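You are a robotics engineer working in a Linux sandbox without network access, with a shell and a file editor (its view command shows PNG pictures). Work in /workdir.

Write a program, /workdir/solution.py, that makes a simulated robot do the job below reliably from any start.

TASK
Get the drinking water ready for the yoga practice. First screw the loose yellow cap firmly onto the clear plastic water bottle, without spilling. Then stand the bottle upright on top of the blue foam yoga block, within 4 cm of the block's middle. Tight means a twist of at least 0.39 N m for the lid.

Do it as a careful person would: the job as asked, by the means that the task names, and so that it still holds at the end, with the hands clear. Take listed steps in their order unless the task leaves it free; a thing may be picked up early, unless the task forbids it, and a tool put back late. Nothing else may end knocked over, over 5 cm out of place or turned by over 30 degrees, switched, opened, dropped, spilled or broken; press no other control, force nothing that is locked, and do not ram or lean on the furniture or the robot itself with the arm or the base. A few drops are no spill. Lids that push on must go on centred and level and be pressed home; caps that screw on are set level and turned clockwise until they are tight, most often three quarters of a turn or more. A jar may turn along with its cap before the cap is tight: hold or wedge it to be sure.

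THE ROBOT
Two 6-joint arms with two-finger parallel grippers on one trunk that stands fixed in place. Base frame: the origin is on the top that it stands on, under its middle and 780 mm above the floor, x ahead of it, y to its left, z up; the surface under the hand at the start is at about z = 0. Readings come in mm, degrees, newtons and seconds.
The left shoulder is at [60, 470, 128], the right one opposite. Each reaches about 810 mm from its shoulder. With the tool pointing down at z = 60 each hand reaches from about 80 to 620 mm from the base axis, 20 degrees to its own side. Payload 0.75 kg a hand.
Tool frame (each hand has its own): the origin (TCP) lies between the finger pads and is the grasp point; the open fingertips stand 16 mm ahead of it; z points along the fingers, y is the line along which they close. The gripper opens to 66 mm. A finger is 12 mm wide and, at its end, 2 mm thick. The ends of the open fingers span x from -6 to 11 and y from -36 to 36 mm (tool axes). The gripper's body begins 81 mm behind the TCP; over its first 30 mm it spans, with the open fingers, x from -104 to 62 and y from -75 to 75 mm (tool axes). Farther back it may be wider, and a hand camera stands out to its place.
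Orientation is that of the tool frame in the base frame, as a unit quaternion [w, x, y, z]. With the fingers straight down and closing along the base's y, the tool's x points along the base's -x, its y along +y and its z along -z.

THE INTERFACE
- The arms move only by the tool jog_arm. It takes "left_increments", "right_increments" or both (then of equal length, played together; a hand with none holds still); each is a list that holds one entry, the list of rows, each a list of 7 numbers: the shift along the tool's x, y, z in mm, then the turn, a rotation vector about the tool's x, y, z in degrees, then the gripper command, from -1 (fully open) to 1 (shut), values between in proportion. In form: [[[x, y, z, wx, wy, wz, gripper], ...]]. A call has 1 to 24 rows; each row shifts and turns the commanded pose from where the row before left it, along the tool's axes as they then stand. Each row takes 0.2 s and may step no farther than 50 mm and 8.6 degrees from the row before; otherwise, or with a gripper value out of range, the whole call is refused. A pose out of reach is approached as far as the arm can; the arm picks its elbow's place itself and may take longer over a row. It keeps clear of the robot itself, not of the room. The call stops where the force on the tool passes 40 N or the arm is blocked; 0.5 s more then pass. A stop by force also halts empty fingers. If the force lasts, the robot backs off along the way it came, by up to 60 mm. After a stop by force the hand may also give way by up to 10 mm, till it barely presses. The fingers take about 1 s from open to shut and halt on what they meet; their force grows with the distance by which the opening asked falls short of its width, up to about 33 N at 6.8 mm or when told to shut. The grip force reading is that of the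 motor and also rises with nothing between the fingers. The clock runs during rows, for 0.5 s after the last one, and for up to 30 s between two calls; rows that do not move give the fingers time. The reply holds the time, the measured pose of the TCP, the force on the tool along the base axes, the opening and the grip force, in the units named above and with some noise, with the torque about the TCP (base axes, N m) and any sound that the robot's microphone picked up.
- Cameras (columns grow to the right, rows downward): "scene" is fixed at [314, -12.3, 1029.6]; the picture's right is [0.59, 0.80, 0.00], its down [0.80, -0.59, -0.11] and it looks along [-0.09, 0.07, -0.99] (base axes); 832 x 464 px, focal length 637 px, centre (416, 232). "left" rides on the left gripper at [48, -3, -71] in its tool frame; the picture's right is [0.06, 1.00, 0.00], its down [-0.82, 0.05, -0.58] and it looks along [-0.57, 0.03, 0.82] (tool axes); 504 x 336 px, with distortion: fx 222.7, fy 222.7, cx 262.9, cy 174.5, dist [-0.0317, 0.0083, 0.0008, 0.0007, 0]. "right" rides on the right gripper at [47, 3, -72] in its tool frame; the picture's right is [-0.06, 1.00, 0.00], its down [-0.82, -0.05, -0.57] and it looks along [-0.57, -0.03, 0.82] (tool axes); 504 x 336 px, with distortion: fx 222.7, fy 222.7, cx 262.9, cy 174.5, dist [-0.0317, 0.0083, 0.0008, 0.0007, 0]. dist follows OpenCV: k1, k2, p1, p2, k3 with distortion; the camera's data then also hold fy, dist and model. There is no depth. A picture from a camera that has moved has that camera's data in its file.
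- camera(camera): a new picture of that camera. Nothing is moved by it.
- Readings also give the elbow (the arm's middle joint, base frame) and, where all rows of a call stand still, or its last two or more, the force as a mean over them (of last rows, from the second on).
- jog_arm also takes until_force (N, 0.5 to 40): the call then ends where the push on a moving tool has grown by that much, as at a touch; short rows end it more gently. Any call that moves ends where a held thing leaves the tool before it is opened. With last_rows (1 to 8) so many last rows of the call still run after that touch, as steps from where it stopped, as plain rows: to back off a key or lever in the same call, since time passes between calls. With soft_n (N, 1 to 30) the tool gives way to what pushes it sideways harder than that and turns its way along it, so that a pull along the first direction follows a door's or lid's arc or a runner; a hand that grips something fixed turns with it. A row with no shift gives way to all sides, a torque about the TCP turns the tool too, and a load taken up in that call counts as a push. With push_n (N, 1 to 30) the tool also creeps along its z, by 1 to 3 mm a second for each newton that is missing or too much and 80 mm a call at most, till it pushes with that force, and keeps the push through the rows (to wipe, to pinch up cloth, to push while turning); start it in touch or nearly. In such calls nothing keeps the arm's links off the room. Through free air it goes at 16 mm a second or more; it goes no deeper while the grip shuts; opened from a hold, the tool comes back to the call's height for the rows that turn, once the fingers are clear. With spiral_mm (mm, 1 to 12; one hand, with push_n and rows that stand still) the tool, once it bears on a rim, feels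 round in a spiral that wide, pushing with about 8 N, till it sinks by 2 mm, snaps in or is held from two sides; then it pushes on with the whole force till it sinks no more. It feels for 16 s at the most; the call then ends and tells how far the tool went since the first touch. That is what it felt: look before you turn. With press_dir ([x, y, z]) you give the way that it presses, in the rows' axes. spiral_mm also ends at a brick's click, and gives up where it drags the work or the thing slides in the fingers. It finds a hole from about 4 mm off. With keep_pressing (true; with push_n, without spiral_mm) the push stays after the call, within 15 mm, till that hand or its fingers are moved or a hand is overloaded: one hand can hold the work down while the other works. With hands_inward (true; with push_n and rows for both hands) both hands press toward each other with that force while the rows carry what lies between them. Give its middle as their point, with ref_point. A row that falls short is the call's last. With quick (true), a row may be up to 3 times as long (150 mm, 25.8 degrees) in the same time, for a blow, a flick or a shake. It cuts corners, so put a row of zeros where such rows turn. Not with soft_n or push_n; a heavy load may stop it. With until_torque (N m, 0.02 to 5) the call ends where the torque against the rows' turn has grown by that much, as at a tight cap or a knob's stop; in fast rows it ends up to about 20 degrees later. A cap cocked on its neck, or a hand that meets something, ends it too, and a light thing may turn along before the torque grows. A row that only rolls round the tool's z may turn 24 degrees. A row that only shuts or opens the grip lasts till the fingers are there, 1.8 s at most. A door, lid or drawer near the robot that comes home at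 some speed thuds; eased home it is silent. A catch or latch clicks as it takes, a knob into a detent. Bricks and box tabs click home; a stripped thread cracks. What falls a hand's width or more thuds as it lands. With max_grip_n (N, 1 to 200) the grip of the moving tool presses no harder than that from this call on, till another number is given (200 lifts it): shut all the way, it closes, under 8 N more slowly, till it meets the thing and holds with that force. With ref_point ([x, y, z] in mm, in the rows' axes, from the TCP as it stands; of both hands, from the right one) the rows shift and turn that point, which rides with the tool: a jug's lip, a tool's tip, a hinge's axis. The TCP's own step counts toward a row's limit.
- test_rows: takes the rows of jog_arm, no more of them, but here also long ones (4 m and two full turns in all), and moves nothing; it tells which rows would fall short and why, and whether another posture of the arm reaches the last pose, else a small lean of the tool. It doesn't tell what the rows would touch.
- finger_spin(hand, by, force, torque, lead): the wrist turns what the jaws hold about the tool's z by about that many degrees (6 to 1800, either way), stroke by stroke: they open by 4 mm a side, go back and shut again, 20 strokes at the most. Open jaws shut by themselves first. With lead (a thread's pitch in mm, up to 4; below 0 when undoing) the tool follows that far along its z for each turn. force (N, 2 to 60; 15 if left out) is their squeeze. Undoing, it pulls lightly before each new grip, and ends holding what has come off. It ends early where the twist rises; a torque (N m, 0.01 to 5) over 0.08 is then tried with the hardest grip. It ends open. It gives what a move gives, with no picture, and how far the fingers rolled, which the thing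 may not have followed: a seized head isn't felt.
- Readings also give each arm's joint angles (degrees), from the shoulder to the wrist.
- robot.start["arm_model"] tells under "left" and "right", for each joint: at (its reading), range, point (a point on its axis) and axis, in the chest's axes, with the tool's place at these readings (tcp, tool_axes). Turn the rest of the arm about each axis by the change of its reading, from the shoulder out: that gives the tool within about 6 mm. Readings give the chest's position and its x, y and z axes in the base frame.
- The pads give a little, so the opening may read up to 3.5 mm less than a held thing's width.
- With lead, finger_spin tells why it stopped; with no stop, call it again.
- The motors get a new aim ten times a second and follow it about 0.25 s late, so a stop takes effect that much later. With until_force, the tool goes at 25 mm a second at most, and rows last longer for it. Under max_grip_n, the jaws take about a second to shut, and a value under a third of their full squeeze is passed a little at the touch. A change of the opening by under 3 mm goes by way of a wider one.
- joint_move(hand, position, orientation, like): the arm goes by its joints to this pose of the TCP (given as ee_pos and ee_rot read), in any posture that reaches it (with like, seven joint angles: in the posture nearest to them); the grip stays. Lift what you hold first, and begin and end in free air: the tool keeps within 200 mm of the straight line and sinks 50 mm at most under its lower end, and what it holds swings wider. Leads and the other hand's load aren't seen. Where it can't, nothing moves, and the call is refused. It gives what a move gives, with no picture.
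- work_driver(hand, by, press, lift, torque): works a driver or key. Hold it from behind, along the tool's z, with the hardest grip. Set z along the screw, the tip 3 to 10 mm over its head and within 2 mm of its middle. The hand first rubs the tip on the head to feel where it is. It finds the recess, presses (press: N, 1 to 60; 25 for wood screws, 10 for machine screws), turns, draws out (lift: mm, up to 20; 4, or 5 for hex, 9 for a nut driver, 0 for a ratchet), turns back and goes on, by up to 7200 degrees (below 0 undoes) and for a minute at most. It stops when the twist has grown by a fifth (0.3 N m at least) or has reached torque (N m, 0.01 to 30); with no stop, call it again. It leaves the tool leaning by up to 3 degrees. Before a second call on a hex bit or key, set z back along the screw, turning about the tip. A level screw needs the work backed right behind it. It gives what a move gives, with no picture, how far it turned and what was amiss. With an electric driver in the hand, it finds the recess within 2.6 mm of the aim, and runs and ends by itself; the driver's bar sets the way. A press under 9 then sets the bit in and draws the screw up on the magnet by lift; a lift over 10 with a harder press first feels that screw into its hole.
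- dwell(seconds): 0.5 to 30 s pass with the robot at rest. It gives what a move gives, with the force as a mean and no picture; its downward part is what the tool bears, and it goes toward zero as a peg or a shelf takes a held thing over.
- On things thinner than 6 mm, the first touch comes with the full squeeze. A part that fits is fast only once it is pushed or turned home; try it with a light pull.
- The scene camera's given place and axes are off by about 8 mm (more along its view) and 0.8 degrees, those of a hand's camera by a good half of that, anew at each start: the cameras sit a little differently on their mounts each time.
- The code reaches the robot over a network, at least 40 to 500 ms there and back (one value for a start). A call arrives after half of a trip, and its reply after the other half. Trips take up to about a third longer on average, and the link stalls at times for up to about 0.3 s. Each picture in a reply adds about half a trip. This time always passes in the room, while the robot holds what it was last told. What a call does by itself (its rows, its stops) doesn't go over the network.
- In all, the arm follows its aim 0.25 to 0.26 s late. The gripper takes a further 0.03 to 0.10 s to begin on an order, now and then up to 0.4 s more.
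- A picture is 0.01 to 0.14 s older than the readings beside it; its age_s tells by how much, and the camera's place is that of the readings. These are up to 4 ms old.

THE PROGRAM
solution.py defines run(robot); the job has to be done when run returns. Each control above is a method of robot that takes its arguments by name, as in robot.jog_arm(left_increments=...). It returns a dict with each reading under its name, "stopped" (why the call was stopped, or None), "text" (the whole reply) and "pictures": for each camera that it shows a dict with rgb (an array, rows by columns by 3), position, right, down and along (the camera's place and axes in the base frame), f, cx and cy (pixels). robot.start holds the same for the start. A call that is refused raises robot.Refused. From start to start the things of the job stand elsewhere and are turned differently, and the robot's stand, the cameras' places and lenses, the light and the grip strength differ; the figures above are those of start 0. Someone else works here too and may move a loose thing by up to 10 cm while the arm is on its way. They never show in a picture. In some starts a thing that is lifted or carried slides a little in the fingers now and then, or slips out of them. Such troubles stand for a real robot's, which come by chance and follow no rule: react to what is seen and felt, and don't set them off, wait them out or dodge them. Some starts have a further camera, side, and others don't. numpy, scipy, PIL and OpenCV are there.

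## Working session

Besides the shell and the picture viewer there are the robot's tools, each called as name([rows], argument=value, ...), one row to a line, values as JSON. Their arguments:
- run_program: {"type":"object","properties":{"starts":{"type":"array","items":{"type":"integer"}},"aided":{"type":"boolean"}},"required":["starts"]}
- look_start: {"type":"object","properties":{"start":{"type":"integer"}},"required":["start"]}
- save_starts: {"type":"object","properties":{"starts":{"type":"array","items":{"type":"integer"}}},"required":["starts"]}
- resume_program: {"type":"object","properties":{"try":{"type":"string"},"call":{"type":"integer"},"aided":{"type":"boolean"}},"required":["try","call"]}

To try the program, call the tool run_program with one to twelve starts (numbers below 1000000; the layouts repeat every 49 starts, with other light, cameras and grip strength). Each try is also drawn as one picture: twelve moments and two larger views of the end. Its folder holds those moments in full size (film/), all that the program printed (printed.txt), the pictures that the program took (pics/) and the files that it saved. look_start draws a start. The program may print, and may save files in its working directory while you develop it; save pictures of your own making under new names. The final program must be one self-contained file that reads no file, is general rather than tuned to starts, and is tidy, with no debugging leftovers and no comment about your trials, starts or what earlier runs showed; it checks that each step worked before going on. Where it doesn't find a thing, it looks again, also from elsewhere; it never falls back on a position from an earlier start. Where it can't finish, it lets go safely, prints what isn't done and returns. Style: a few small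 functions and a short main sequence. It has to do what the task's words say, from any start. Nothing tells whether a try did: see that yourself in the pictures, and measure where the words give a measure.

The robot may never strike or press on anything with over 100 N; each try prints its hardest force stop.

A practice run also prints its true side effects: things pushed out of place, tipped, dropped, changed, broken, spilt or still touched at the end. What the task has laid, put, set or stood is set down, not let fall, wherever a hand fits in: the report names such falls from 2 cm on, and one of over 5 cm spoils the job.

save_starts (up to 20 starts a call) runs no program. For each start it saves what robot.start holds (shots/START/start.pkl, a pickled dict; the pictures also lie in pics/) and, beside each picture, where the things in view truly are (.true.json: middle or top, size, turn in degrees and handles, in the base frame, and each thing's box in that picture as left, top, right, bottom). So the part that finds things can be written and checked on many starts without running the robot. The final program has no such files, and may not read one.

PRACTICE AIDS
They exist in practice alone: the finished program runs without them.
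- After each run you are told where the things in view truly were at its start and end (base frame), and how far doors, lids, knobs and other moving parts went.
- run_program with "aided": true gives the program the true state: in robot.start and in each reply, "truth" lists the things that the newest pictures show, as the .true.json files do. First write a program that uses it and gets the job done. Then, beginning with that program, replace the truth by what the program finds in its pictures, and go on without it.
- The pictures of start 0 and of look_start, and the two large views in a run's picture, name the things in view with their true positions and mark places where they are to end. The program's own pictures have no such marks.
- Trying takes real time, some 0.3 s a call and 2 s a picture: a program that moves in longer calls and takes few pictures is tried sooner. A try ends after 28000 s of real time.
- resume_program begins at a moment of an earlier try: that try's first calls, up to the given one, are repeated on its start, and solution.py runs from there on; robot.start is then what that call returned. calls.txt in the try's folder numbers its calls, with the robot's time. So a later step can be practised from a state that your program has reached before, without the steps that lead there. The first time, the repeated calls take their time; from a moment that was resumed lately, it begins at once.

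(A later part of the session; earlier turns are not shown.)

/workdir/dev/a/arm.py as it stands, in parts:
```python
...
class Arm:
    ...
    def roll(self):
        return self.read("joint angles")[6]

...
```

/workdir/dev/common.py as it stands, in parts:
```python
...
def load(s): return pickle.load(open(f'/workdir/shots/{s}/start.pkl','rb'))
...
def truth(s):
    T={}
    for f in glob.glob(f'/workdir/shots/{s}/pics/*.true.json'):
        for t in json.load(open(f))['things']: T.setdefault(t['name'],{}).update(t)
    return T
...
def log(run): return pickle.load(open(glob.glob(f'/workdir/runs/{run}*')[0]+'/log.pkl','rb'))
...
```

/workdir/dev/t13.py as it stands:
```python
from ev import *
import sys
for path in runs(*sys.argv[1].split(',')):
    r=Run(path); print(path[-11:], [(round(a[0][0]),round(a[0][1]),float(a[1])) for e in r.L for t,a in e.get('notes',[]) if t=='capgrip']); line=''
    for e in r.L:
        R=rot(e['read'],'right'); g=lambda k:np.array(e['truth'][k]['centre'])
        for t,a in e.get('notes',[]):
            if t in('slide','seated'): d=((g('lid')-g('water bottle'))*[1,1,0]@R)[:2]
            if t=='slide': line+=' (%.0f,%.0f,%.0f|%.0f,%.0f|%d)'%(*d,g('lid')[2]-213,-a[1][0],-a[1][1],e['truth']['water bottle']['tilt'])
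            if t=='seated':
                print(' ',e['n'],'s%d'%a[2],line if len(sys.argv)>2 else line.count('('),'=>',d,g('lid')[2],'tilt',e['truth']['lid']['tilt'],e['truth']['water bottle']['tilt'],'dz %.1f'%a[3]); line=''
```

run_program(starts=[15,16,17,18,19,20,21,22], aided=true)

```text
start 15: the program ran to its end; ended at 293 s after 291 calls; force stops 0; side effects: none; picture: runs/025_start15/film.png
truly, at the start (base frame, mm): water bottle middle [353.0, -55.0, 107.0], turned 96.0 degrees; foam yoga block middle [255.0, 156.0, 38.0], turned 50.0 degrees; lid middle [280.0, -200.0, 7.0], turned -90.0 degrees
truly, at the end (base frame, mm): water bottle middle [257.0, 149.0, 183.0], turned 91.0 degrees; foam yoga block middle [255.0, 156.0, 38.0], turned 50.0 degrees; lid middle [257.0, 149.0, 286.0], turned -82.0 degrees; hand towel middle [541.0, 520.0, 3.0]

start 16: the program ran to its end; ended at 445 s after 352 calls; force stops 0; side effects: none; picture: runs/025_start16/film.png
truly, at the start (base frame, mm): water bottle middle [303.0, -22.0, 107.0], turned 96.0 degrees; foam yoga block middle [147.0, 199.0, 38.0], turned 110.0 degrees; lid middle [230.0, -200.0, 7.0], turned -90.0 degrees
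truly, at the end (base frame, mm): water bottle middle [150.0, 223.0, 183.0], turned 40.0 degrees; foam yoga block middle [147.0, 199.0, 38.0], turned 110.0 degrees; hand towel middle [491.0, 520.0, 3.0]; lid middle [150.0, 223.0, 286.0], turned -123.0 degrees

start 17: the program ran to its end; ended at 277 s after 280 calls; force stops 5, the hardest at 40 N; side effects: none; picture: runs/025_start17/film.png
truly, at the start (base frame, mm): water bottle middle [386.0, -212.0, 107.0], turned 35.0 degrees; foam yoga block middle [447.0, 173.0, 38.0], turned -6.0 degrees; lid middle [280.0, -200.0, 7.0], turned -90.0 degrees; hand towel middle [541.0, 520.0, 3.0]; flaxseed eye pillow middle [276.0, -575.0, 12.0]
truly, at the end (base frame, mm): water bottle middle [389.0, -239.0, 107.0], turned 34.0 degrees; foam yoga block middle [447.0, 173.0, 38.0], turned -6.0 degrees; lid middle [280.0, -200.0, 7.0], turned -90.0 degrees; hand towel middle [541.0, 520.0, 3.0]
close_bottle: stopped in row 2 (left hand): the force on the tool passed its limit at 40 N (the readings are from after the stop); the commanded pose is now the measured one
close_bottle: stopped in row 2 (left hand): the force on the tool passed its limit at 40 N (the readings are from after the stop); the commanded pose is now the measured one
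close_bottle: stopped in row 2 (left hand): the force on the tool passed its limit at 40 N (the readings are from after the stop); the commanded pose is now the measured one
close_bottle: stopped in row 2 (left hand): the force on the tool passed its limit at 40 N (the readings are from after the stop); the commanded pose is now the measured one
close_bottle: stopped in row 2 (left hand): the force on the tool passed its limit at 40 N (the readings are from after the stop); the commanded pose is now the measured one
Not done: the cap is not on tight, and the bottle is not on the block.

start 18: the program ran to its end; ended at 412 s after 353 calls; force stops 0; side effects: none; picture: runs/025_start18/film.png
truly, at the start (base frame, mm): water bottle middle [425.0, -65.0, 107.0], turned 47.0 degrees; foam yoga block middle [369.0, 162.0, 38.0], turned -2.0 degrees; lid middle [230.0, -200.0, 7.0], turned -90.0 degrees
truly, at the end (base frame, mm): water bottle middle [372.0, 165.0, 183.0], turned 59.0 degrees; foam yoga block middle [369.0, 162.0, 38.0], turned -2.0 degrees; lid middle [372.0, 165.0, 286.0], turned -54.0 degrees; hand towel middle [491.0, 520.0, 3.0]

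start 19: the program ran to its end; ended at 310 s after 315 calls; force stops 0; side effects: none; picture: runs/025_start19/film.png
truly, at the start (base frame, mm): water bottle middle [270.0, -116.0, 107.0], turned -80.0 degrees; foam yoga block middle [273.0, 192.0, 38.0], turned 94.0 degrees; lid middle [280.0, -200.0, 7.0], turned -90.0 degrees; hand towel middle [541.0, 520.0, 3.0]
truly, at the end (base frame, mm): water bottle middle [268.0, 186.0, 183.0], turned -77.0 degrees; foam yoga block middle [273.0, 192.0, 38.0], turned 94.0 degrees; lid middle [268.0, 186.0, 286.0], turned -76.0 degrees; hand towel middle [541.0, 520.0, 3.0]

start 20: the program ran to its end; ended at 501 s after 406 calls; force stops 0; side effects: none; picture: runs/025_start20/film.png
truly, at the start (base frame, mm): water bottle middle [163.0, -142.0, 107.0], turned -162.0 degrees; foam yoga block middle [359.0, 126.0, 38.0], turned 166.0 degrees; lid middle [230.0, -250.0, 7.0], turned -90.0 degrees; hand towel middle [491.0, 470.0, 3.0]; cork yoga block middle [420.0, -650.0, 38.0], turned -2.0 degrees; flaxseed eye pillow middle [226.0, -625.0, 12.0]
truly, at the end (base frame, mm): water bottle middle [356.0, 130.0, 183.0], turned -119.0 degrees; foam yoga block middle [359.0, 126.0, 38.0], turned 166.0 degrees; lid middle [356.0, 130.0, 286.0], turned -39.0 degrees; hand towel middle [491.0, 470.0, 3.0]
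stand_on_block: the bottle does not stand in the block's middle
stand_on_block: stopped in row 1 (left hand): the arm was blocked (upper arm on something outside); the commanded pose is now the measured one

start 21: the program ran to its end; ended at 368 s after 303 calls; force stops 0; side effects: none; picture: runs/025_start21/film.png
truly, at the start (base frame, mm): water bottle middle [187.0, -36.0, 107.0], turned -150.0 degrees; foam yoga block middle [346.0, 141.0, 38.0], turned 166.0 degrees; lid middle [230.0, -200.0, 7.0], turned -90.0 degrees; hand towel middle [491.0, 520.0, 3.0]
truly, at the end (base frame, mm): water bottle middle [349.0, 126.0, 183.0], turned -123.0 degrees; foam yoga block middle [346.0, 141.0, 38.0], turned 166.0 degrees; lid middle [349.0, 126.0, 286.0], turned -103.0 degrees; hand towel middle [491.0, 520.0, 3.0]

start 22: the program ran to its end; ended at 339 s after 347 calls; force stops 0; side effects: none; picture: runs/025_start22/film.png
truly, at the start (base frame, mm): water bottle middle [169.0, -74.0, 107.0], turned 37.0 degrees; foam yoga block middle [285.0, 98.0, 38.0], turned -162.0 degrees; lid middle [230.0, -150.0, 7.0], turned -90.0 degrees; hand towel middle [491.0, 570.0, 3.0]; flaxseed eye pillow middle [226.0, -525.0, 12.0]; cork yoga block middle [420.0, -550.0, 38.0], turned -2.0 degrees
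truly, at the end (base frame, mm): water bottle middle [272.0, 123.0, 183.0], turned 56.0 degrees; foam yoga block middle [285.0, 98.0, 38.0], turned -162.0 degrees; hand towel middle [491.0, 570.0, 3.0]; lid middle [272.0, 123.0, 286.0], turned -67.0 degrees
```

```bash
cd /workdir/dev && export OMP_NUM_THREADS=1; python3 summ.py 025 | cut -c1-330; python3 t13.py 025 | grep -v start; grep -m1 -B14 -A2 "force on the tool" ../runs/025_start17/notes.txt | cut -c1-170; echo; grep -v height ../runs/025_start20/notes.txt | grep -A40 -m1 " go " | grep -v " head " | cut -c1-200
```

```text
025_start15 off 7 z 183 cap 103 maxtilt 3 twist 0.63@260 free 0.04 n5 | ring 0.91 head 0.88 cap 0.67 neck 0.89 ht 0.63 views 8,5 held 4 slides 4 end [6. 8.] 292 
025_start16 off 24 z 183 cap 103 maxtilt 6 twist 0.60@269 free 0.08 n7 | ring 0.88 head 0.85 cap 0.86 neck 0.82 ht 0.81 views 9,5 held 2 slides 5 SLIP[(26, 'l'), (28, 'l')] end [ -3. -18.] 353 
025_start17 off 416 z 107 cap -100 maxtilt 3 | ring 0.86 head - cap - neck - ht 0.54 views 25,0 281 [(44, 'stopped in row 2 (left hand): the force '), (98, 'stopped in row 2 (left hand): the force '), (152, 'stopped in row 2 (left hand): the force '), (212, 'stopped in row 2 (left hand): the force '), (263, 'stopped in row 2 (le
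025_start18 off 4 z 183 cap 103 maxtilt 2 twist 0.61@268 free 0.03 n6 | ring 0.87 head 0.98 cap 0.73 neck 0.98 ht 0.75 views 30,5 held 4 slides 4 end [ 3. -6.] 354 
025_start19 off 8 z 183 cap 103 maxtilt 3 twist 0.56@273 free 0.04 n9 | ring 0.85 head 0.90 cap 0.78 neck 0.96 ht 0.65 views 8,6 held 4 slides 4 end [11.  9.] 316 
025_start20 off 5 z 183 cap 103 maxtilt 8 twist 0.61@263 free 0.00 n5 | ring 0.83 head 0.85 cap 0.68 neck 0.96 ht 0.53 views 12,10 held 4 slides 5 SLIP[(158, 'r'), (383, 'l')] end [ 3. -5.] 407 [(326, "the bottle does not stand in the block's"), (335, 'stopped in row 1 (left hand): the arm wa')]
025_start21 off 15 z 183 cap 103 maxtilt 3 twist 0.59@288 free 0.03 n9 | ring 0.88 head 0.84 cap 0.71 neck 0.99 ht 0.62 views 9,5 held 3 slides 4 end [ 3. 17.] 304 
025_start22 off 28 z 183 cap 103 maxtilt 7 twist 0.63@266 free 0.10 n7 | ring 0.83 head 0.83 cap 0.96 neck 0.76 ht 0.65 views 8,5 held 3 slides 5 end [ 10. -24.] 348 
  166 s5 4 => [-0.6  0.8] 213.0 tilt 0 0 dz -5.9
  209 s5 5 => [0.7 0.7] 213.0 tilt 1 0 dz -5.5
  194 s5 4 => [0. 0.] 213.0 tilt 1 0 dz -5.7
  171 s5 4 => [-0.6  0.8] 213.0 tilt 1 1 dz -5.7
  186 s5 5 => [-0.7  0.7] 213.0 tilt 1 0 dz -5.6
  166 s5 4 => [0. 0.] 214.0 tilt 5 0 dz -4.8
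  186 s5 5 => [0. 0.] 213.0 tilt 0 0 dz -5.2
8 ring 150 0.93 [ 374.1 -218.6  191.4] lean 0.90 rel [  3.2 -23.7 150.3] | B [ 386 -212  107] 0/35 C [ 280 -200    7] 0/-90
10 ring 150 0.91 [ 374.2 -219.3  193.4] lean 0.60 rel [ -1.2  -1.  150.3] | B [ 386 -212  107] 0/35 C [ 280 -200    7] 0/-90
12 ring 70 0.88 [ 374.4 -214.   191.7] lean 3.90 rel [ 0.2  2.  67.6] | B [ 386 -212  107] 0/35 C [ 280 -200    7] 0/-90
20 ring 35 0.94 [ 375.5 -214.3  190.8] lean 0.60 rel [-5.6  0.8 35.9] | B [ 386 -212  107] 0/35 C [ 280 -200    7] 0/-90
28 ring 0 0.99 [ 377.4 -214.8  190.5] lean 3.90 rel [-8.   1.8  0.8] | B [ 386 -212  107] 0/35 C [ 280 -200    7] 0/-90
29 survey bottle 0.87 [ 398.9 -210.4   75. ] | B [ 386 -212  107] 0/35 C [ 280 -200    7] 0/-90
29 spot [-120.  150.] | B [ 386 -212  107] 0/35 C [ 280 -200    7] 0/-90
31 height 8.50 0.79 [ 375.1 -214.4  183.9] 31.70 0.30 | B [ 384 -213  107] 1/35 C [ 280 -200    7] 0/-90
33 height 9.00 0.73 [ 374.4 -214.3  184. ] 31.60 -5.50 | B [ 382 -213  107] 1/35 C [ 280 -200    7] 0/-90
35 height 9.00 0.77 [ 374.5 -214.5  184.7] 31.60 -5.10 | B [ 383 -213  108] 2/35 C [ 280 -200    7] 0/-90
37 height 8.50 0.80 [ 374.9 -214.3  187.2] 31.60 -11.70 | B [ 383 -214  110] 1/36 C [ 280 -200    7] 0/-90
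39 height 8.50 0.79 [ 375.2 -214.8  190.4] 31.60 -14.80 | B [ 384 -214  114] 2/36 C [ 280 -200    7] 0/-90
41 height 8.50 0.81 [ 374.7 -215.6  192.3] 31.60 -17.50 | B [ 384 -215  115] 2/36 C [ 280 -200    7] 0/-90
43 height 8.00 0.80 [ 373.1 -216.4  194.1] 31.60 -18.00 | B [ 382 -216  117] 2/35 C [ 280 -200    7] 0/-90
   ! 44 jog_arm stopped in row 2 (left hand): the force on the tool passed its limit at 40 N (the readings are from after the stop); the commanded pose is now the measure
44 FAILED stopped in row 2 (left hand): the force on the tool passed its limit at 40 N (the readings are from after the stop); the commanded pose is now the measured one 
   ! 45 jog_arm {'stops so far': '1, the hardest at 40 N'}

242 go [197.7 256.8] | B [ 153 -128  107] 0/-162 C [ 153 -128  210] 0/-82 K [359 126  38] 0/166
312 way 0.99 [348.8 131.5 307. ] 0.34 [358.  130.8] | B [345 138 200] 8/-129 C [353 126 303] 8/-50 K [359 126  38] 0/166
312 over [345.3 128.7 296.1] (array([348.8, 131.5,  96. ]), array([ 9.2, -0.7])) | B [345 138 200] 8/-129 C [353 126 303] 8/-50 K [359 126  38] 0/166
321 down [345.3 128.5 279.5] 12.90 | B [345 137 184] 8/-130 C [353 125 287] 8/-50
   ! 322 jog_arm {'left hand out of reach, approached as far as the arm can': "row 1 (row 1: the arm can't take that pose from this posture; short by 0.0 mm and 4.0 degrees)"}
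326 way 0.84 [331.2 148.5 287. ] 0.27 [358.  130.8] | B [332 142 183] 0/-119 C [332 142 286] 0/-40 K [359 126  38] 0/166
326 end [ 26.8 -17.7] | B [332 142 183] 0/-119 C [332 142 286] 0/-40 K [359 126  38] 0/166
326 FAILED the bottle does not stand in the block's middle | B [332 142 183] 0/-119 C [332 142 286] 0/-40
333 way 0.83 [331.3 148.1 287. ] 0.27 [358.  130.8] | B [332 142 183] 0/-119 C [332 142 286] 0/-40 K [359 126  38] 0/166
   ! 335 jog_arm stopped in row 1 (left hand): the arm was blocked (upper arm on something outside); the commanded pose is now the measured one
335 FAILED stopped in row 1 (left hand): the arm was blocked (upper arm on something outside); the commanded pose is now the measured one | B [332 142 183] 0/-119 C [332 142 286] 0/-40
   ! 336 jog_arm {'hardest press of base, trunk or arm so far': '33 N', 'stops so far': 1}
   ! 337 jog_arm {'hardest press of base, trunk or arm so far': '33 N', 'stops so far': 1}
   ! 338 jog_arm {'hardest press of base, trunk or arm so far': '33 N', 'stops so far': 1}
   ! 339 jog_arm {'hardest press of base, trunk or arm so far': '33 N', 'stops so far': 1}
   ! 340 jog_arm {'hardest press of base, trunk or arm so far': '33 N', 'stops so far': 1}
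   ! 341 jog_arm {'hardest press of base, trunk or arm so far': '33 N', 'stops so far': 1}
   ! 342 jog_arm {'left hand out of reach, approached as far as the arm can': "row 1 (row 1: the arm can't take that pose from this posture; short by 13.0 mm and 5.0 degrees)", 'hardest press of base,
   ! 343 jog_arm {'left hand out of reach, approached as far as the arm can': "row 1 (row 1: the arm can't take that pose from this posture; short by 14.0 mm and 5.0 degrees)", 'hardest press of base,
   ! 344 jog_arm {'left hand out of reach, approached as far as the arm can': "row 1 (row 1: the arm can't take that pose from this posture; short by 16.0 mm and 6.0 degrees)", 'hardest press of base,
   ! 345 jog_arm {'hardest press of base, trunk or arm so far': '33 N', 'stops so far': 1}
   ! 346 jog_arm {'hardest press of base, trunk or arm so far': '33 N', 'stops so far': 1}
347 way 0.83 [331.3 148.1 287. ] 0.27 [358.  130.8] | B [332 142 183] 0/-119 C [332 142 286] 0/-40 K [359 126  38] 0/166
   ! 348 jog_arm {'hardest press of base, trunk or arm so far': '33 N', 'stops so far': 1}
   ! 350 jog_arm {'hardest press of base, trunk or arm so far': '33 N', 'stops so far': 1}
   ! 351 jog_arm {'hardest press of base, trunk or arm so far': '33 N', 'stops so far': 1}
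   ! 352 jog_arm {'hardest press of base, trunk or arm so far': '33 N', 'stops so far': 1}
   ! 353 jog_arm {'hardest press of base, trunk or arm so far': '33 N', 'stops so far': 1}
   ! 355 jog_arm {'hardest press of base, trunk or arm so far': '33 N', 'stops so far': 1}
   ! 356 jog_arm {'hardest press of base, trunk or arm so far': '33 N', 'stops so far': 1}
   ! 358 jog_arm {'hardest press of base, trunk or arm so far': '33 N', 'stops so far': 1}
   ! 360 jog_arm {'hardest press of base, trunk or arm so far': '33 N', 'stops so far': 1}
   ! 362 jog_arm {'hardest press of base, trunk or arm so far': '33 N', 'stops so far': 1}
363 way 1.00 [330.6 146.1 287. ] 0.28 [358.  130.8] | B [331 141 183] 0/-119 C [331 141 286] 0/-40 K [359 126  38] 0/166
363 go [ 27.4 -15.3] | B [331 141 183] 0/-119 C [331 141 286] 0/-40 K [359 126  38] 0/166
   ! 366 jog_arm {'hardest press of base, trunk or arm so far': '33 N', 'stops so far': 1}
```

```bash
cd /workdir/dev && cat > jd.py <<'E'
import sys,pickle,numpy as np,glob
from scipy.spatial.transform import Rotation as R
np.set_printoptions(precision=0,suppress=True,linewidth=250)
run=glob.glob(f'/workdir/runs/{sys.argv[1]}*')[0]; L=pickle.load(open(run+'/log.pkl','rb')); h=sys.argv[2]; a,b=int(sys.argv[3]),int(sys.argv[4])
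for e in L[a:b+1]:
    r=e['read']
    if h+'_increments' not in e['kw'] and e['call']!='joint_move': continue
    rows=np.array(e['kw'][h+'_increments'][0]) if e['call']=='jog_arm' else np.zeros((1,7))
    M=R.from_quat(np.roll(r[h+'_ee_rot'],-1)).as_matrix(); B=e['truth'].get('water bottle',{})
    print(e['n'],len(rows),rows.sum(0)[:6],np.array(r[h+'_ee_pos']),'q',np.array(r[h+'_joint angles'])[[0,1,3,4,5,6]],'F',np.array(r[h+'_contact_force']),'w%.0f'%r[h+'_width'],'pr %.0f %.0f'%(np.degrees(M[2,2]),np.degrees(M[2,1])),'Bt',B.get('tilt'),(e['extra'].get('stopped') or '')[30:70])
E
python3 jd.py 025_start17 left 9 52; echo; python3 jd.py 025_start20 left 318 350; python3 - <<'E'
import pickle
s=pickle.load(open('/workdir/shots/0/start.pkl','rb'))
print([j['range'] for j in s['arm_model']['left']['joints']] if 'joints' in s['arm_model']['left'] else s['arm_model']['left'])
E
```

```text
9 1 [  3. -19.   0.   2.  -0.  -1.] [313. -82. 192.] q [ 65.  23. 105.  -0. -38.  -0.] F [-4.  9.  4.] w66 pr -0 1 Bt 0 
11 4 [-2. -1. 80. -0. -0. -0.] [ 345. -153.  192.] q [ 65.  36.  83.  -0. -29.  -0.] F [-7. 17.  1.] w66 pr 0 0 Bt 0 
13 2 [ 0.  2. 33. -0.  0.  1.] [ 358. -184.  192.] q [ 66.  42.  72.  -0. -24.  -1.] F [-8. 20. -0.] w66 pr 0 2 Bt 0 
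14 1 [ 0.  2. -0. -0.  0.  0.] [ 360. -184.  191.] q [ 66.  42.  72.   1. -23.  -2.] F [-9. 20.  2.] w66 pr -0 2 Bt 0 
15 1 [-1.  1. -2.  0. -0. -0.] [ 360. -184.  191.] q [ 65.  42.  72.   1. -23.  -2.] F [-6.  6.  2.] w66 pr -0 2 Bt 0 
16 1 [-1.  1. -2.  0. -0.  0.] [ 361. -183.  189.] q [ 65.  42.  72.  -0. -24.  -2.] F [  3. -11.   2.] w66 pr -0 2 Bt 0 
17 1 [-3. -0. -1. -0. -0. -0.] [ 360. -182.  186.] q [ 65.  42.  72.  -1. -24.  -1.] F [  5. -14.   1.] w66 pr -0 2 Bt 0 
18 1 [-6.  0. -0. -0. -0. -0.] [ 361. -182.  185.] q [ 65.  42.  72.   0. -24.  -2.] F [  8. -16.  -2.] w66 pr -1 2 Bt 0 
19 1 [-7. -1.  0.  0. -1.  0.] [ 360. -182.  185.] q [ 65.  42.  72.  -1. -24.  -1.] F [  4. -10.  -5.] w66 pr -1 2 Bt 0 
21 4 [-6.  1. 36. -0. -1.  0.] [ 374. -209.  217.] q [ 65.  47.  59.   0. -17.  -2.] F [-12.  24.  -1.] w66 pr 2 2 Bt 0 
22 3 [26. -1.  5.  0.  2.  0.] [ 376. -216.  190.] q [ 65.  50.  57.   0. -17.  -2.] F [-11.  25.   1.] w66 pr 0 2 Bt 0 
23 1 [-1. -0. -2.  0.  0. -0.] [ 377. -216.  190.] q [ 65.  50.  57.   0. -17.  -2.] F [ 1. -1.  2.] w66 pr 0 2 Bt 0 
24 1 [-1. -0. -2. -0.  0. -0.] [ 377. -216.  188.] q [ 65.  50.  57.   0. -17.  -2.] F [  5. -11.   0.] w66 pr -0 2 Bt 0 
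25 1 [-3. -0. -2.  0. -0. -0.] [ 376. -214.  183.] q [ 65.  50.  57.   0. -17.  -2.] F [  8. -16.  -0.] w66 pr -1 2 Bt 0 
26 1 [-8. -0. -1.  0. -1. -0.] [ 377. -214.  182.] q [ 65.  50.  58.   1. -17.  -3.] F [  8. -14.  -5.] w66 pr -1 2 Bt 0 
27 1 [-9. -1. -1.  0. -1. -0.] [ 376. -215.  182.] q [ 65.  50.  58.   0. -17.  -2.] F [ 11. -21.  -4.] w66 pr -1 2 Bt 0 
30 2 [0. 0. 0. 0. 0. 0.] [ 375. -214.  184.] q [ 65.  50.  58.   0. -17.  -2.] F [ 12. -22.   0.] w32 pr -0 2 Bt 1 
32 2 [-10.   0.  -0.   0.  -0.   0.] [ 374. -214.  184.] q [ 65.  50.  58.  -0. -16.  -2.] F [ 3. -8. -6.] w32 pr -1 2 Bt 1 
34 2 [-10.   0.  -0.  -0.  -1.  -0.] [ 374. -214.  185.] q [ 65.  50.  58.  -0. -16.  -2.] F [  5. -10.  -5.] w32 pr -1 2 Bt 2 
36 2 [-10.   0.  -0.  -0.  -1.  -0.] [ 375. -214.  187.] q [ 65.  50.  58.   0. -17.  -2.] F [  4.  -8. -12.] w32 pr -1 2 Bt 1 
38 2 [-10.   0.  -0.  -0.  -1.   0.] [ 375. -215.  190.] q [ 65.  50.  57.   1. -16.  -3.] F [  4.  -4. -15.] w32 pr -0 2 Bt 2 
40 2 [-7.  0. -0.  0. -0.  0.] [ 375. -216.  192.] q [ 65.  49.  57.   1. -16.  -3.] F [  3.  -5. -18.] w32 pr -0 2 Bt 2 
42 1 [-6.  0. -0.  0. -0. -0.] [ 373. -216.  194.] q [ 65.  49.  56.  -0. -15.  -2.] F [  3.  -7. -18.] w32 pr -0 2 Bt 2 
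44 2 [-4. -1. -7. -0. -0. -0.] [ 372. -215.  186.] q [ 66.  49.  58.  -0. -16.  -2.] F [-12.  27.  -4.] w32 pr -1 2 Bt 1 the force on the tool passed its limit a
50 2 [ 7. -0.  0. -0. -1. -0.] [ 373. -216.  191.] q [ 66.  50.  57.  -0. -18.  -2.] F [ 3. -5.  2.] w32 pr 1 2 Bt 2 
51 2 [ 7. -0. -0.  0.  1. -0.] [ 373. -216.  184.] q [ 66.  50.  58.  -0. -18.  -2.] F [ 2. -5.  2.] w32 pr 0 2 Bt 2 
52 2 [ 7. -0. -0. -0.  0.  0.] [ 373. -216.  184.] q [ 66.  50.  58.  -0. -19.  -2.] F [-2.  6.  5.] w32 pr 1 2 Bt 2 

318 2 [ 7.  0.  1. -0.  1.  0.] [346. 130. 280.] q [ 50. -13. 135.   2. -33.   0.] F [-2.  6. 10.] w23 pr 1 -2 Bt 8 
319 2 [ 7. -1.  1.  1.  1.  1.] [344. 128. 280.] q [ 50. -13. 135.  -1. -33.   1.] F [-5.  1.  7.] w23 pr 1 -1 Bt 8 
320 2 [ 7.  2.  0. -0.  1. -0.] [345. 128. 280.] q [ 50. -13. 135.  -0. -33.   1.] F [-2.  2. 13.] w23 pr 1 -1 Bt 8 
322 2 [0. 0. 0. 0. 0. 0.] [345. 128. 280.] q [ 50. -13. 135.   0. -33.   1.] F [ 1. -0.  1.] w66 pr 1 -1 Bt 1 
323 4 [-100.   -2.    1.   -0.    1.   -0.] [351. 127. 343.] q [ 49. -18. 125.  -4. -16.   5.] F [ 1. -2. -8.] w66 pr -1 -1 Bt 0 
324 2 [-36.  -4.  -5.  -0.  -1.   0.] [346. 130. 380.] q [ 50. -21. 120.   5.  -9.  -4.] F [ 2. -1. -7.] w66 pr -0 -1 Bt 0 
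325 12 [ -6. 344. -50. -49.  -1.  -0.] [453. 472. 379.] q [ -1. -31. 128. -17.  -8.  19.] F [-9. -0. -4.] w66 pr 0 -3 Bt 0 
332 2 [0. 0. 0. 0. 0. 0.] [453. 473. 381.] q [ -2. -31. 128. -17.  -8.  20.] F [-5. -2. -1.] w66 pr 1 -3 Bt 0 
334 9 [ 115. -266. -119.   49.    2.    1.] [245. 261. 279.] q [ 46. -55. 159. -12. -14.  11.] F [ 8. -8.  1.] w66 pr 0 0 Bt 0 
335 1 [ 5. -7. -8.  1.  0. -1.] [236. 263. 271.] q [ 50. -57. 160.   3. -13.  -2.] F [ 1. -1.  2.] w66 pr -0 -1 Bt 0 the arm was blocked (upper arm on someth
341 2 [0. 0. 0. 0. 0. 0.] [236. 263. 271.] q [ 50. -57. 160.   2. -13.  -2.] F [ 1. -0.  1.] w66 pr -0 -1 Bt 0 
342 7 [-109.   -2.   -0.   43.    0.   -0.] [236. 262. 271.] q [ 49. -57. 160.  -6. -12.   7.] F [-2.  3. -6.] w66 pr -1 -1 Bt 0 
343 7 [-109.   -2.   -1.   42.    0.    0.] [236. 263. 273.] q [ 47. -57. 160. -19. -13.  19.] F [-2.  3. -2.] w66 pr -1 -1 Bt 0 
344 6 [-107.   -2.   -1.   42.    0.    0.] [236. 263. 275.] q [ 44. -57. 160. -35. -14.  35.] F [-7.  4. -3.] w66 pr -0 -1 Bt 0 
345 6 [-105.   -2.   -0.   41.    0.    0.] [234. 264. 382.] q [  2. -34. 129. -90. -90.  85.] F [-7. -2. -6.] w66 pr 0 -1 Bt 0 
346 14 [ -2. 274.  -8. -92.  -2.   1.] [463. 470. 380.] q [ -0. -29. 127.  -3.  -9.   4.] F [-8.  2. -7.] w66 pr 1 -1 Bt 0 
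348 9 [ 109. -268. -129.   50.    1.   -0.] [237. 267. 277.] q [ 47. -58. 160. -15. -12.  14.] F [ 7. -7.  2.] w66 pr 0 -0 Bt 0 
350 3 [ -2. -17.  69.   2.   0.  -1.] [263. 203. 273.] q [ 53. -38. 153.   1. -25.   0.] F [-4.  8. -2.] w66 pr -0 -1 Bt 0 
{'at': [60.19, 21.42, 0.0, 42.13, 0.01, 117.11, 60.15], 'range': [[-175.0, 175.0], [-104.0, 70.0], [0.0, 0.0], [2.0, 178.0], [-175.0, 175.0], [-105.0, 126.0], [-175.0, 175.0]], 'point': [[60.0, 470.0, -48.0], [60.0, 470.0, 0.0], [60.0, 470.0, 0.0], [142.0, 326.8, 257.6], [231.0, 171.5, 346.7], [275.5, 93.8, 391.2], [274.9, 94.8, 286.5]], 'axis': [[0.0, 0.0, -1.0], [0.8677, 0.4971, 0.0], [0.0, 0.0, 0.0], [0.8677, 0.4971, 0.0], [-0.4451, 0.7768, -0.4454], [0.8677, 0.497, -0.0002], [0.0058, -0.0098, 0.9999]], 'slides': [False, False, False, False, False, False, False], 'tcp': [274.4, 95.8, 191.5], 'tool_axes': [[-1.0, -0.0001, 0.005], [0.0, 1.0, 0.0098], [-0.005, 0.0098, -0.9999]]}
```

```bash
cd /workdir/dev && python3 - <<'E'
from common import *
import os
for s in range(49):
    if not os.path.exists(f'/workdir/shots/{s}/start.pkl'): continue
    T=truth(s)
    if 'water bottle' not in T or 'foam yoga block' not in T: print(s,'?'); continue
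    B=np.array(T['water bottle']['centre'][:2]); K=np.array(T['foam yoga block']['centre'][:2]); n=np.linalg.norm
    L=n(B-[60,470]); R=n(B-[60,-470]); LK=n(K-[60,470])
    if L>690 or L<500 or LK<320: print(s,B,'L %d R %d'%(L,R),'K',K,'%d'%LK, T.get('hand towel',{}).get('centre'))
E
python3 - <<'E'
import pickle,glob,numpy as np
for r in sorted(glob.glob('/workdir/runs/02[0-5]_*')):
    L=pickle.load(open(r+'/log.pkl','rb')); E=np.array([e['read']['left_elbow'] for e in L]); F=np.array([np.linalg.norm(e['read']['left_contact_force']) for e in L])
    if E[:,1].max()>540: print(r[-11:],'elbow',E[E[:,1].argmax()],E[:,1].argmax(),E[E[:,0].argmin()],end=' | ')
E
```

```text
1 [319.   6.] L 531 R 541 K [175. 215.] 279 None
2 [307. -80.] L 602 R 461 K [249. 262.] 281 None
4 [228.   7.] L 492 R 505 K [173. 187.] 304 None
5 [398.  22.] L 561 R 596 K [345. 334.] 315 None
6 [326.   3.] L 537 R 542 K [243. 270.] 271 None
8 [269.  -6.] L 519 R 508 K [177. 223.] 273 None
9 [349. 117.] L 456 R 654 K [398. 272.] 391 None
13 [411. -73.] L 646 R 529 K [159. 230.] 259 None
16 [303. -22.] L 548 R 509 K [147. 199.] 284 None
17 [ 386. -212.] L 755 R 415 K [447. 173.] 487 [541.0, 520.0, 3.0]
25 [453. -96.] L 689 R 542 K [248. 232.] 303 None
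27 [416. -19.] L 604 R 574 K [191. 260.] 247 None
28 [339.  -1.] L 547 R 545 K [172. 232.] 263 None
29 [469.  17.] L 610 R 635 K [232. 261.] 270 None
33 [380.  23.] L 549 R 587 K [111. 199.] 275 None
34 [354. -75.] L 619 R 492 K [236. 215.] 309 None
36 [356. -84.] L 628 R 486 K [110. 205.] 269 [491.0, 520.0, 3.0]
37 [477. -52.] L 668 R 590 K [199. 251.] 259 None
38 [ 369. -266.] L 798 R 370 K [345.  32.] 522 [541.0, 470.0, 3.0]
/020_start1 elbow [  2.3 551.1 417.2] 249 [-50.  468.  413.2] | /020_start3 elbow [  3.1 541.6 419.1] 227 [-58.3 528.9 405.3] | /021_start4 elbow [ 15.5 547.7 421.4] 228 [-42.8 539.7 408.1] | /021_start6 elbow [ 12.6 542.1 422.2] 254 [-47.6 467.5 412.4] | /021_start7 elbow [-18.8 540.5 414.7] 301 [-41.3 467.6 415.2] | /021_start8 elbow [ 14.1 549.6 421.7] 262 [-45.9 502.  411.6] | /021_start9 elbow [  3.2 542.4 418.7] 7 [-42.6 466.8 416.3] | /022_start9 elbow [  2.2 543.4 418.7] 7 [-45.2 467.9 416.6] | 024_start10 elbow [-18.  561.4 408.4] 286 [-41.7 465.3 416.3] | 024_start11 elbow [ 28.  564.3 418.6] 313 [-43.4 463.9 418.3] | 024_start12 elbow [-43.1 547.  404.3] 290 [-45.8 469.2 419.9] | 024_start13 elbow [  6.5 546.1 418.7] 567 [-46.8 469.  415.3] | 024_start14 elbow [-53.  541.2 403.2] 426 [-83.  508.7 393.9] | 025_start15 elbow [-23.7 552.1 411.1] 283 [-45.1 469.5 417.4] | 025_start16 elbow [  3.5 554.9 418.5] 325 [-51.1 466.9 416.2] | 025_start19 elbow [-42.8 543.8 406.1] 307 [-43.4 471.5 417.8] | 025_start20 elbow [-83.  642.6 341.6] 335 [-98.5 622.6 341.7] | 
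```

View /workdir/runs/025_start20/film.png

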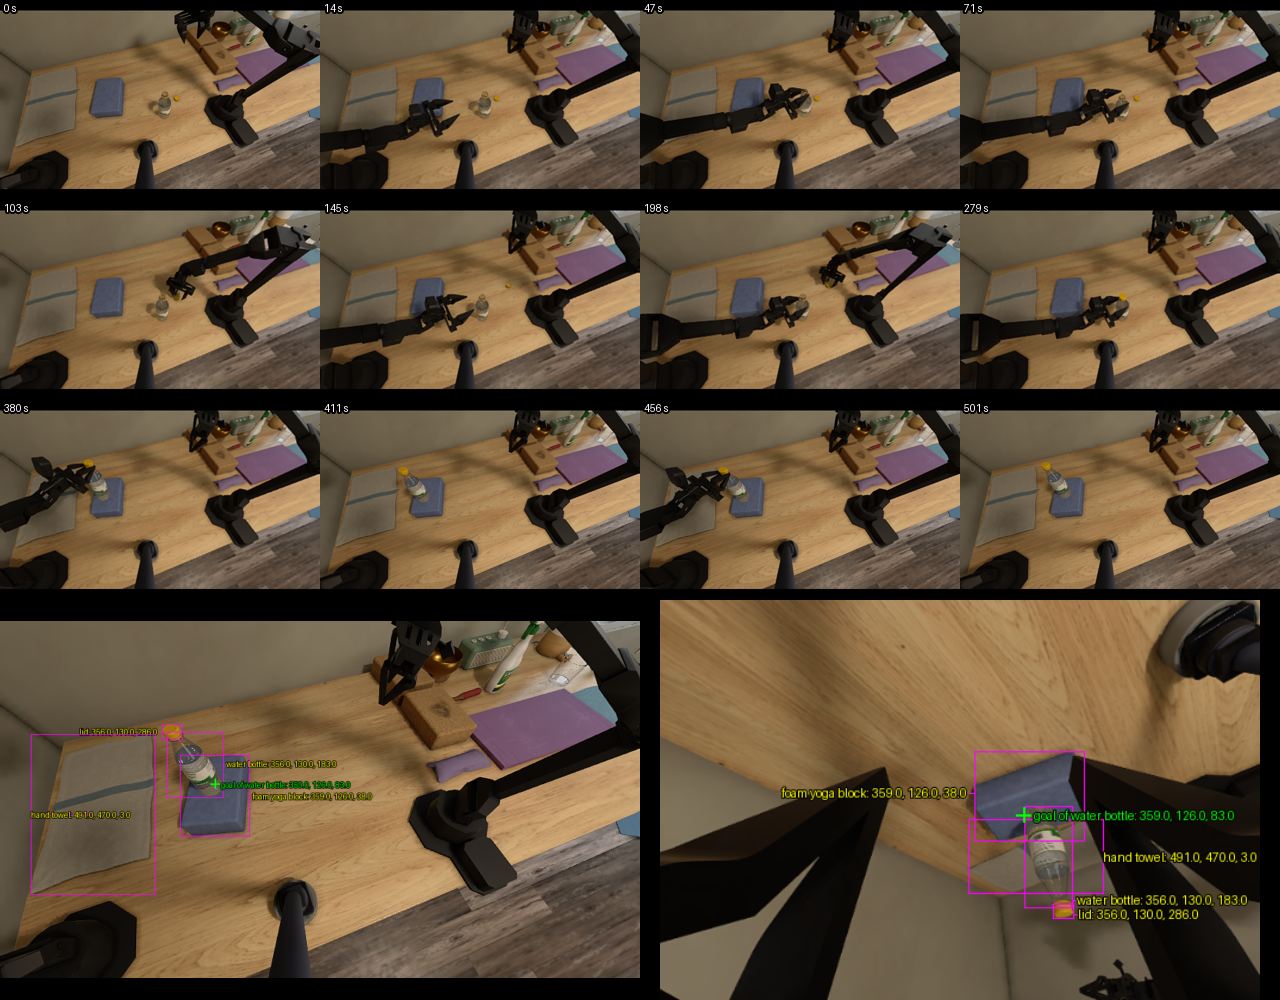

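```bash
cd /workdir/dev; cat build.sh; cat a/arm.py; cat a/hook.py
```

```text
#!/bin/bash
cd /workdir/dev/a; cat arm.py vis.py seq.py hook.py > /workdir/solution.py; python3 -m pyflakes /workdir/solution.py 2>/dev/null || python3 -m py_compile /workdir/solution.py
"""Screws the yellow cap onto the water bottle and stands the bottle on the yoga block.

The left hand, held level, carries and steadies the bottle; the right hand, pointing down, handles the cap.
Lengths are in mm, angles in degrees, places in the base frame.
"""
from collections import namedtuple

import cv2
import numpy as np
from scipy.ndimage import map_coordinates
from scipy.spatial.transform import Rotation

UP = np.array([0.0, 0.0, 1.0])
SHOULDER = {"left": np.array([60.0, 470.0]), "right": np.array([60.0, -470.0])}
WORK_AREA = np.array([300.0, -100.0])
BLOCK_AREA = np.array([300.0, 170.0])
CAP_REST = np.array([296.0, -360.0])
TRUNK = 90
OPEN = 66
NECK_Z = 198
TOP_Z = 211
BLOCK_Z = 76
STILL = [0] * 6
PAD_MIDDLE = 2.5
SLANT = 5
TRIES = 5


class Failed(Exception):
    """A step did not work."""


def length(v):
    return np.linalg.norm(v, axis=-1)


def unit(v):
    return v / length(v)[..., None]


def bearing(v):
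    return np.degrees(np.arctan2(v[1], v[0]))


def toward(angle):
    return np.array([np.cos(np.radians(angle)), np.sin(np.radians(angle))])


def turned(rotvec):
    return Rotation.from_rotvec(rotvec, degrees=True).as_matrix()


def tool(yaw, pitch):
    """Tool axes for a heading and a pitch (0 is level, 90 straight down)."""
    return turned([0, 0, yaw]) @ turned([0, 90 + pitch, 0])


def level(place):
    """Level axes for the left hand; near its shoulder they turn, to keep the elbow from swinging back."""
    away = place[:2] - SHOULDER["left"]
    return tool(bearing(away) - np.clip((400 - length(away)) / 3, 0, 50), 0)


class Arm:
    """One arm, steered by its readings. lean is the hand's measured tilt against them, in the arm's own axes."""

    def __init__(self, robot, side, readings):
        self.robot, self.side, self.readings = robot, side, readings
        self.shoulder, self.opening, self.lean, self.released = SHOULDER[side], OPEN, np.zeros(3), WORK_AREA
        self.mount = mount_offset(readings["pictures"][side], self.pos, self.rot, self.read("width"))

    def read(self, name):
        return np.array(self.readings[f"{self.side}_{name}"])

    @property
    def pos(self):
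        return self.read("ee_pos")

    @property
    def rot(self):
        return Rotation.from_quat(np.roll(self.read("ee_rot"), -1)).as_matrix()

    @property
    def roll(self):
        return self.read("joint angles")[6]

    @property
    def holding(self):
        return self.opening == 0 and self.read("width") > 18

    @property
    def tilt(self):
        return turned(turned([0, 0, self.heading(self.pos)]) @ self.lean)

    def heading(self, place):
        return bearing(place[:2] - self.shoulder)

    def out(self, heading, reach, z):
        return np.r_[self.shoulder + reach * toward(heading), z]

    def turn_to(self, rot):
        return Rotation.from_matrix(rot @ (self.tilt @ self.rot).T).as_rotvec(degrees=True)

    def jog(self, rows, **options):
        rows = [[*map(float, row), 1 - 2 * self.opening / OPEN] for row in rows]
        for i in range(0, len(rows), 24):
            reply = self.robot.jog_arm(**{f"{self.side}_increments": [rows[i:i + 24]]}, **options)
            self.readings.update(reply)
            if reply["stopped"]:
                return reply["stopped"]

    def shift(self, delta, turn=(0, 0, 0), pace=30):
        """Shifts and turns the hand, both in base axes, by at most pace mm a row."""
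        n = int(max(length(delta) / pace, length(turn) / min(7, pace / 3))) + 1
        step, twist = np.divide(delta, n), np.divide(turn, n)
        axes = [turned(twist * i) @ self.rot for i in range(n)]
        stopped = self.jog([[*step @ a, *twist @ a] for a in axes])
        if stopped:
            raise Failed(stopped)

    def move(self, pos, rot, within=1.5, pace=30):
        """Goes to a pose, and corrects what the soft joints leave over."""
        for _ in range(7):
            delta, turn = pos - self.pos, self.turn_to(rot)
            if length(delta) < within and length(turn) < max(1, within / 2):
                return
            self.shift(delta, turn, pace)

    def descend(self, pos, rot):
        """Comes down to a pose, or till the hand bears on something, with no turning back: joint friction would
        then push it aside."""
        heights = [np.inf] * 3 + [self.pos[2]]
        for _ in range(40):
            delta = pos - self.pos
            if delta[2] > -1.5 or (heights[-4] - heights[-1] < 3 and self.read("contact_force")[2] > 7):
                return
            self.shift(np.r_[delta[:2], max(delta[2], -7)], self.turn_to(rot), pace=4)
            heights.append(self.pos[2])

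    def roll_to(self, angle):
        """Turns the last joint to an angle."""
        turn = angle - self.roll
        n = int(abs(turn) / 20) + 1
        self.jog([[0, 0, 0, 0, 0, turn / n]] * n)

    def grip(self, opening):
        self.opening = opening
        self.jog([STILL] * 2)
        return self.read("width")

    def look(self):
        """A picture from the hand, with the camera's place put right."""
        pic = dict(self.robot.camera(camera=self.side)["pictures"][self.side])
        pic["position"] = self.pos + self.tilt @ (pic["position"] - self.pos + self.rot @ self.mount)
        pic.update({axis: self.tilt @ pic[axis] for axis in ("right", "down", "along")})
        return pic


import pickle
np.set_printoptions(precision=1, suppress=True, linewidth=220)
class Spy:
    def __init__(s, robot):
        s._r = robot; s.start = robot.start; s.Refused = robot.Refused; s.truth = {}; s.last = dict(robot.start); s.tag = 'start'; s.n = 0; s.log = []
        s._note('start', {}, robot.start)
    def _note(s, name, kw, r):
        for t in r.get('truth') or []: s.truth[t['name']] = dict(t, n=s.n)
        s.last.update({k: v for k, v in r.items() if k.startswith(('left_', 'right_')) or k == 't'})
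        pics = {c: dict(p, rgb=cv2.imencode('.png', p['rgb'])[1]) for c, p in (r.get('pictures') or {}).items()}
        extra = {k: v for k, v in r.items() if not k.startswith(('left_', 'right_', 'chest')) and k not in ('t', 'text', 'pictures', 'truth', 'arm_model') and v}
        s.log.append(dict(n=s.n, call=name, tag=s.tag, kw=kw, pics=pics, truth=dict(s.truth), extra=extra, text=r.get('text'), read={k: v for k, v in s.last.items() if k.startswith(('left_', 'right_')) or k == 't'}))
        extra = {k: v for k, v in extra.items() if 'joints allow' not in k and 'head pan' not in k and 'joints allow' not in str(v)}
        if extra and name != 'start': NOTES.append('   ! %d %s %s' % (s.n, name, str(extra.get('stopped') or extra)[:260]))
        s.n += 1
    def __getattr__(s, name):
        def call(**kw):
            r = getattr(s._r, name)(**kw); s._note(name, kw, r); return r
        return call
    def tell(s, tag, h=None):
        g = lambda k: (s.truth[k]['centre'], s.truth[k].get('yaw'), s.truth[k].get('tilt')) if k in s.truth else None
        print(s.n - 1, tag, *( [np.array(s.last[h + '_ee_pos']), 'w', s.last[h + '_width'], 'Mz', s.last[h + '_moment'][2], 'q7', s.last[h + '_joint angles'][6]] if h else []), 'B', g('water bottle'), 'C', g('lid'))
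_run = run
NOTES = []
def note(tag, *a):
    g = lambda k: '%s %s/%s' % (np.array(SPY.truth[k]['centre']).astype(int), SPY.truth[k].get('tilt'), int(SPY.truth[k].get('yaw', 0))) if k in SPY.truth else ''
    line = ' '.join([str(SPY.n - 1), tag] + ['%.2f' % x if isinstance(x, (float, np.floating)) or getattr(x, 'ndim', 1) == 0 else str(x) for x in a]) + ' | B %s C %s' % (g('water bottle'), g('lid'))
    if tag in ('way', 'go', 'over', 'end'): line += ' K ' + g('foam yoga block')
    NOTES.append(line); SPY.log[-1]['tag'] = SPY.log[-1]['tag'] or tag; SPY.log[-1].setdefault('notes', []).append((tag, a))
def run(robot):
    global SPY
    SPY = Spy(robot); SPY.tag = ''
    try: _run(SPY)
    except Exception as e:
        import traceback; NOTES.append(traceback.format_exc()); print('CRASH', SPY.n, repr(e)[:150], [f.name for f in traceback.extract_tb(e.__traceback__)][2:])
    finally:
        pickle.dump(SPY.log, open('log.pkl', 'wb')); open('notes.txt', 'w').write('\n'.join(NOTES) + '\n')
```

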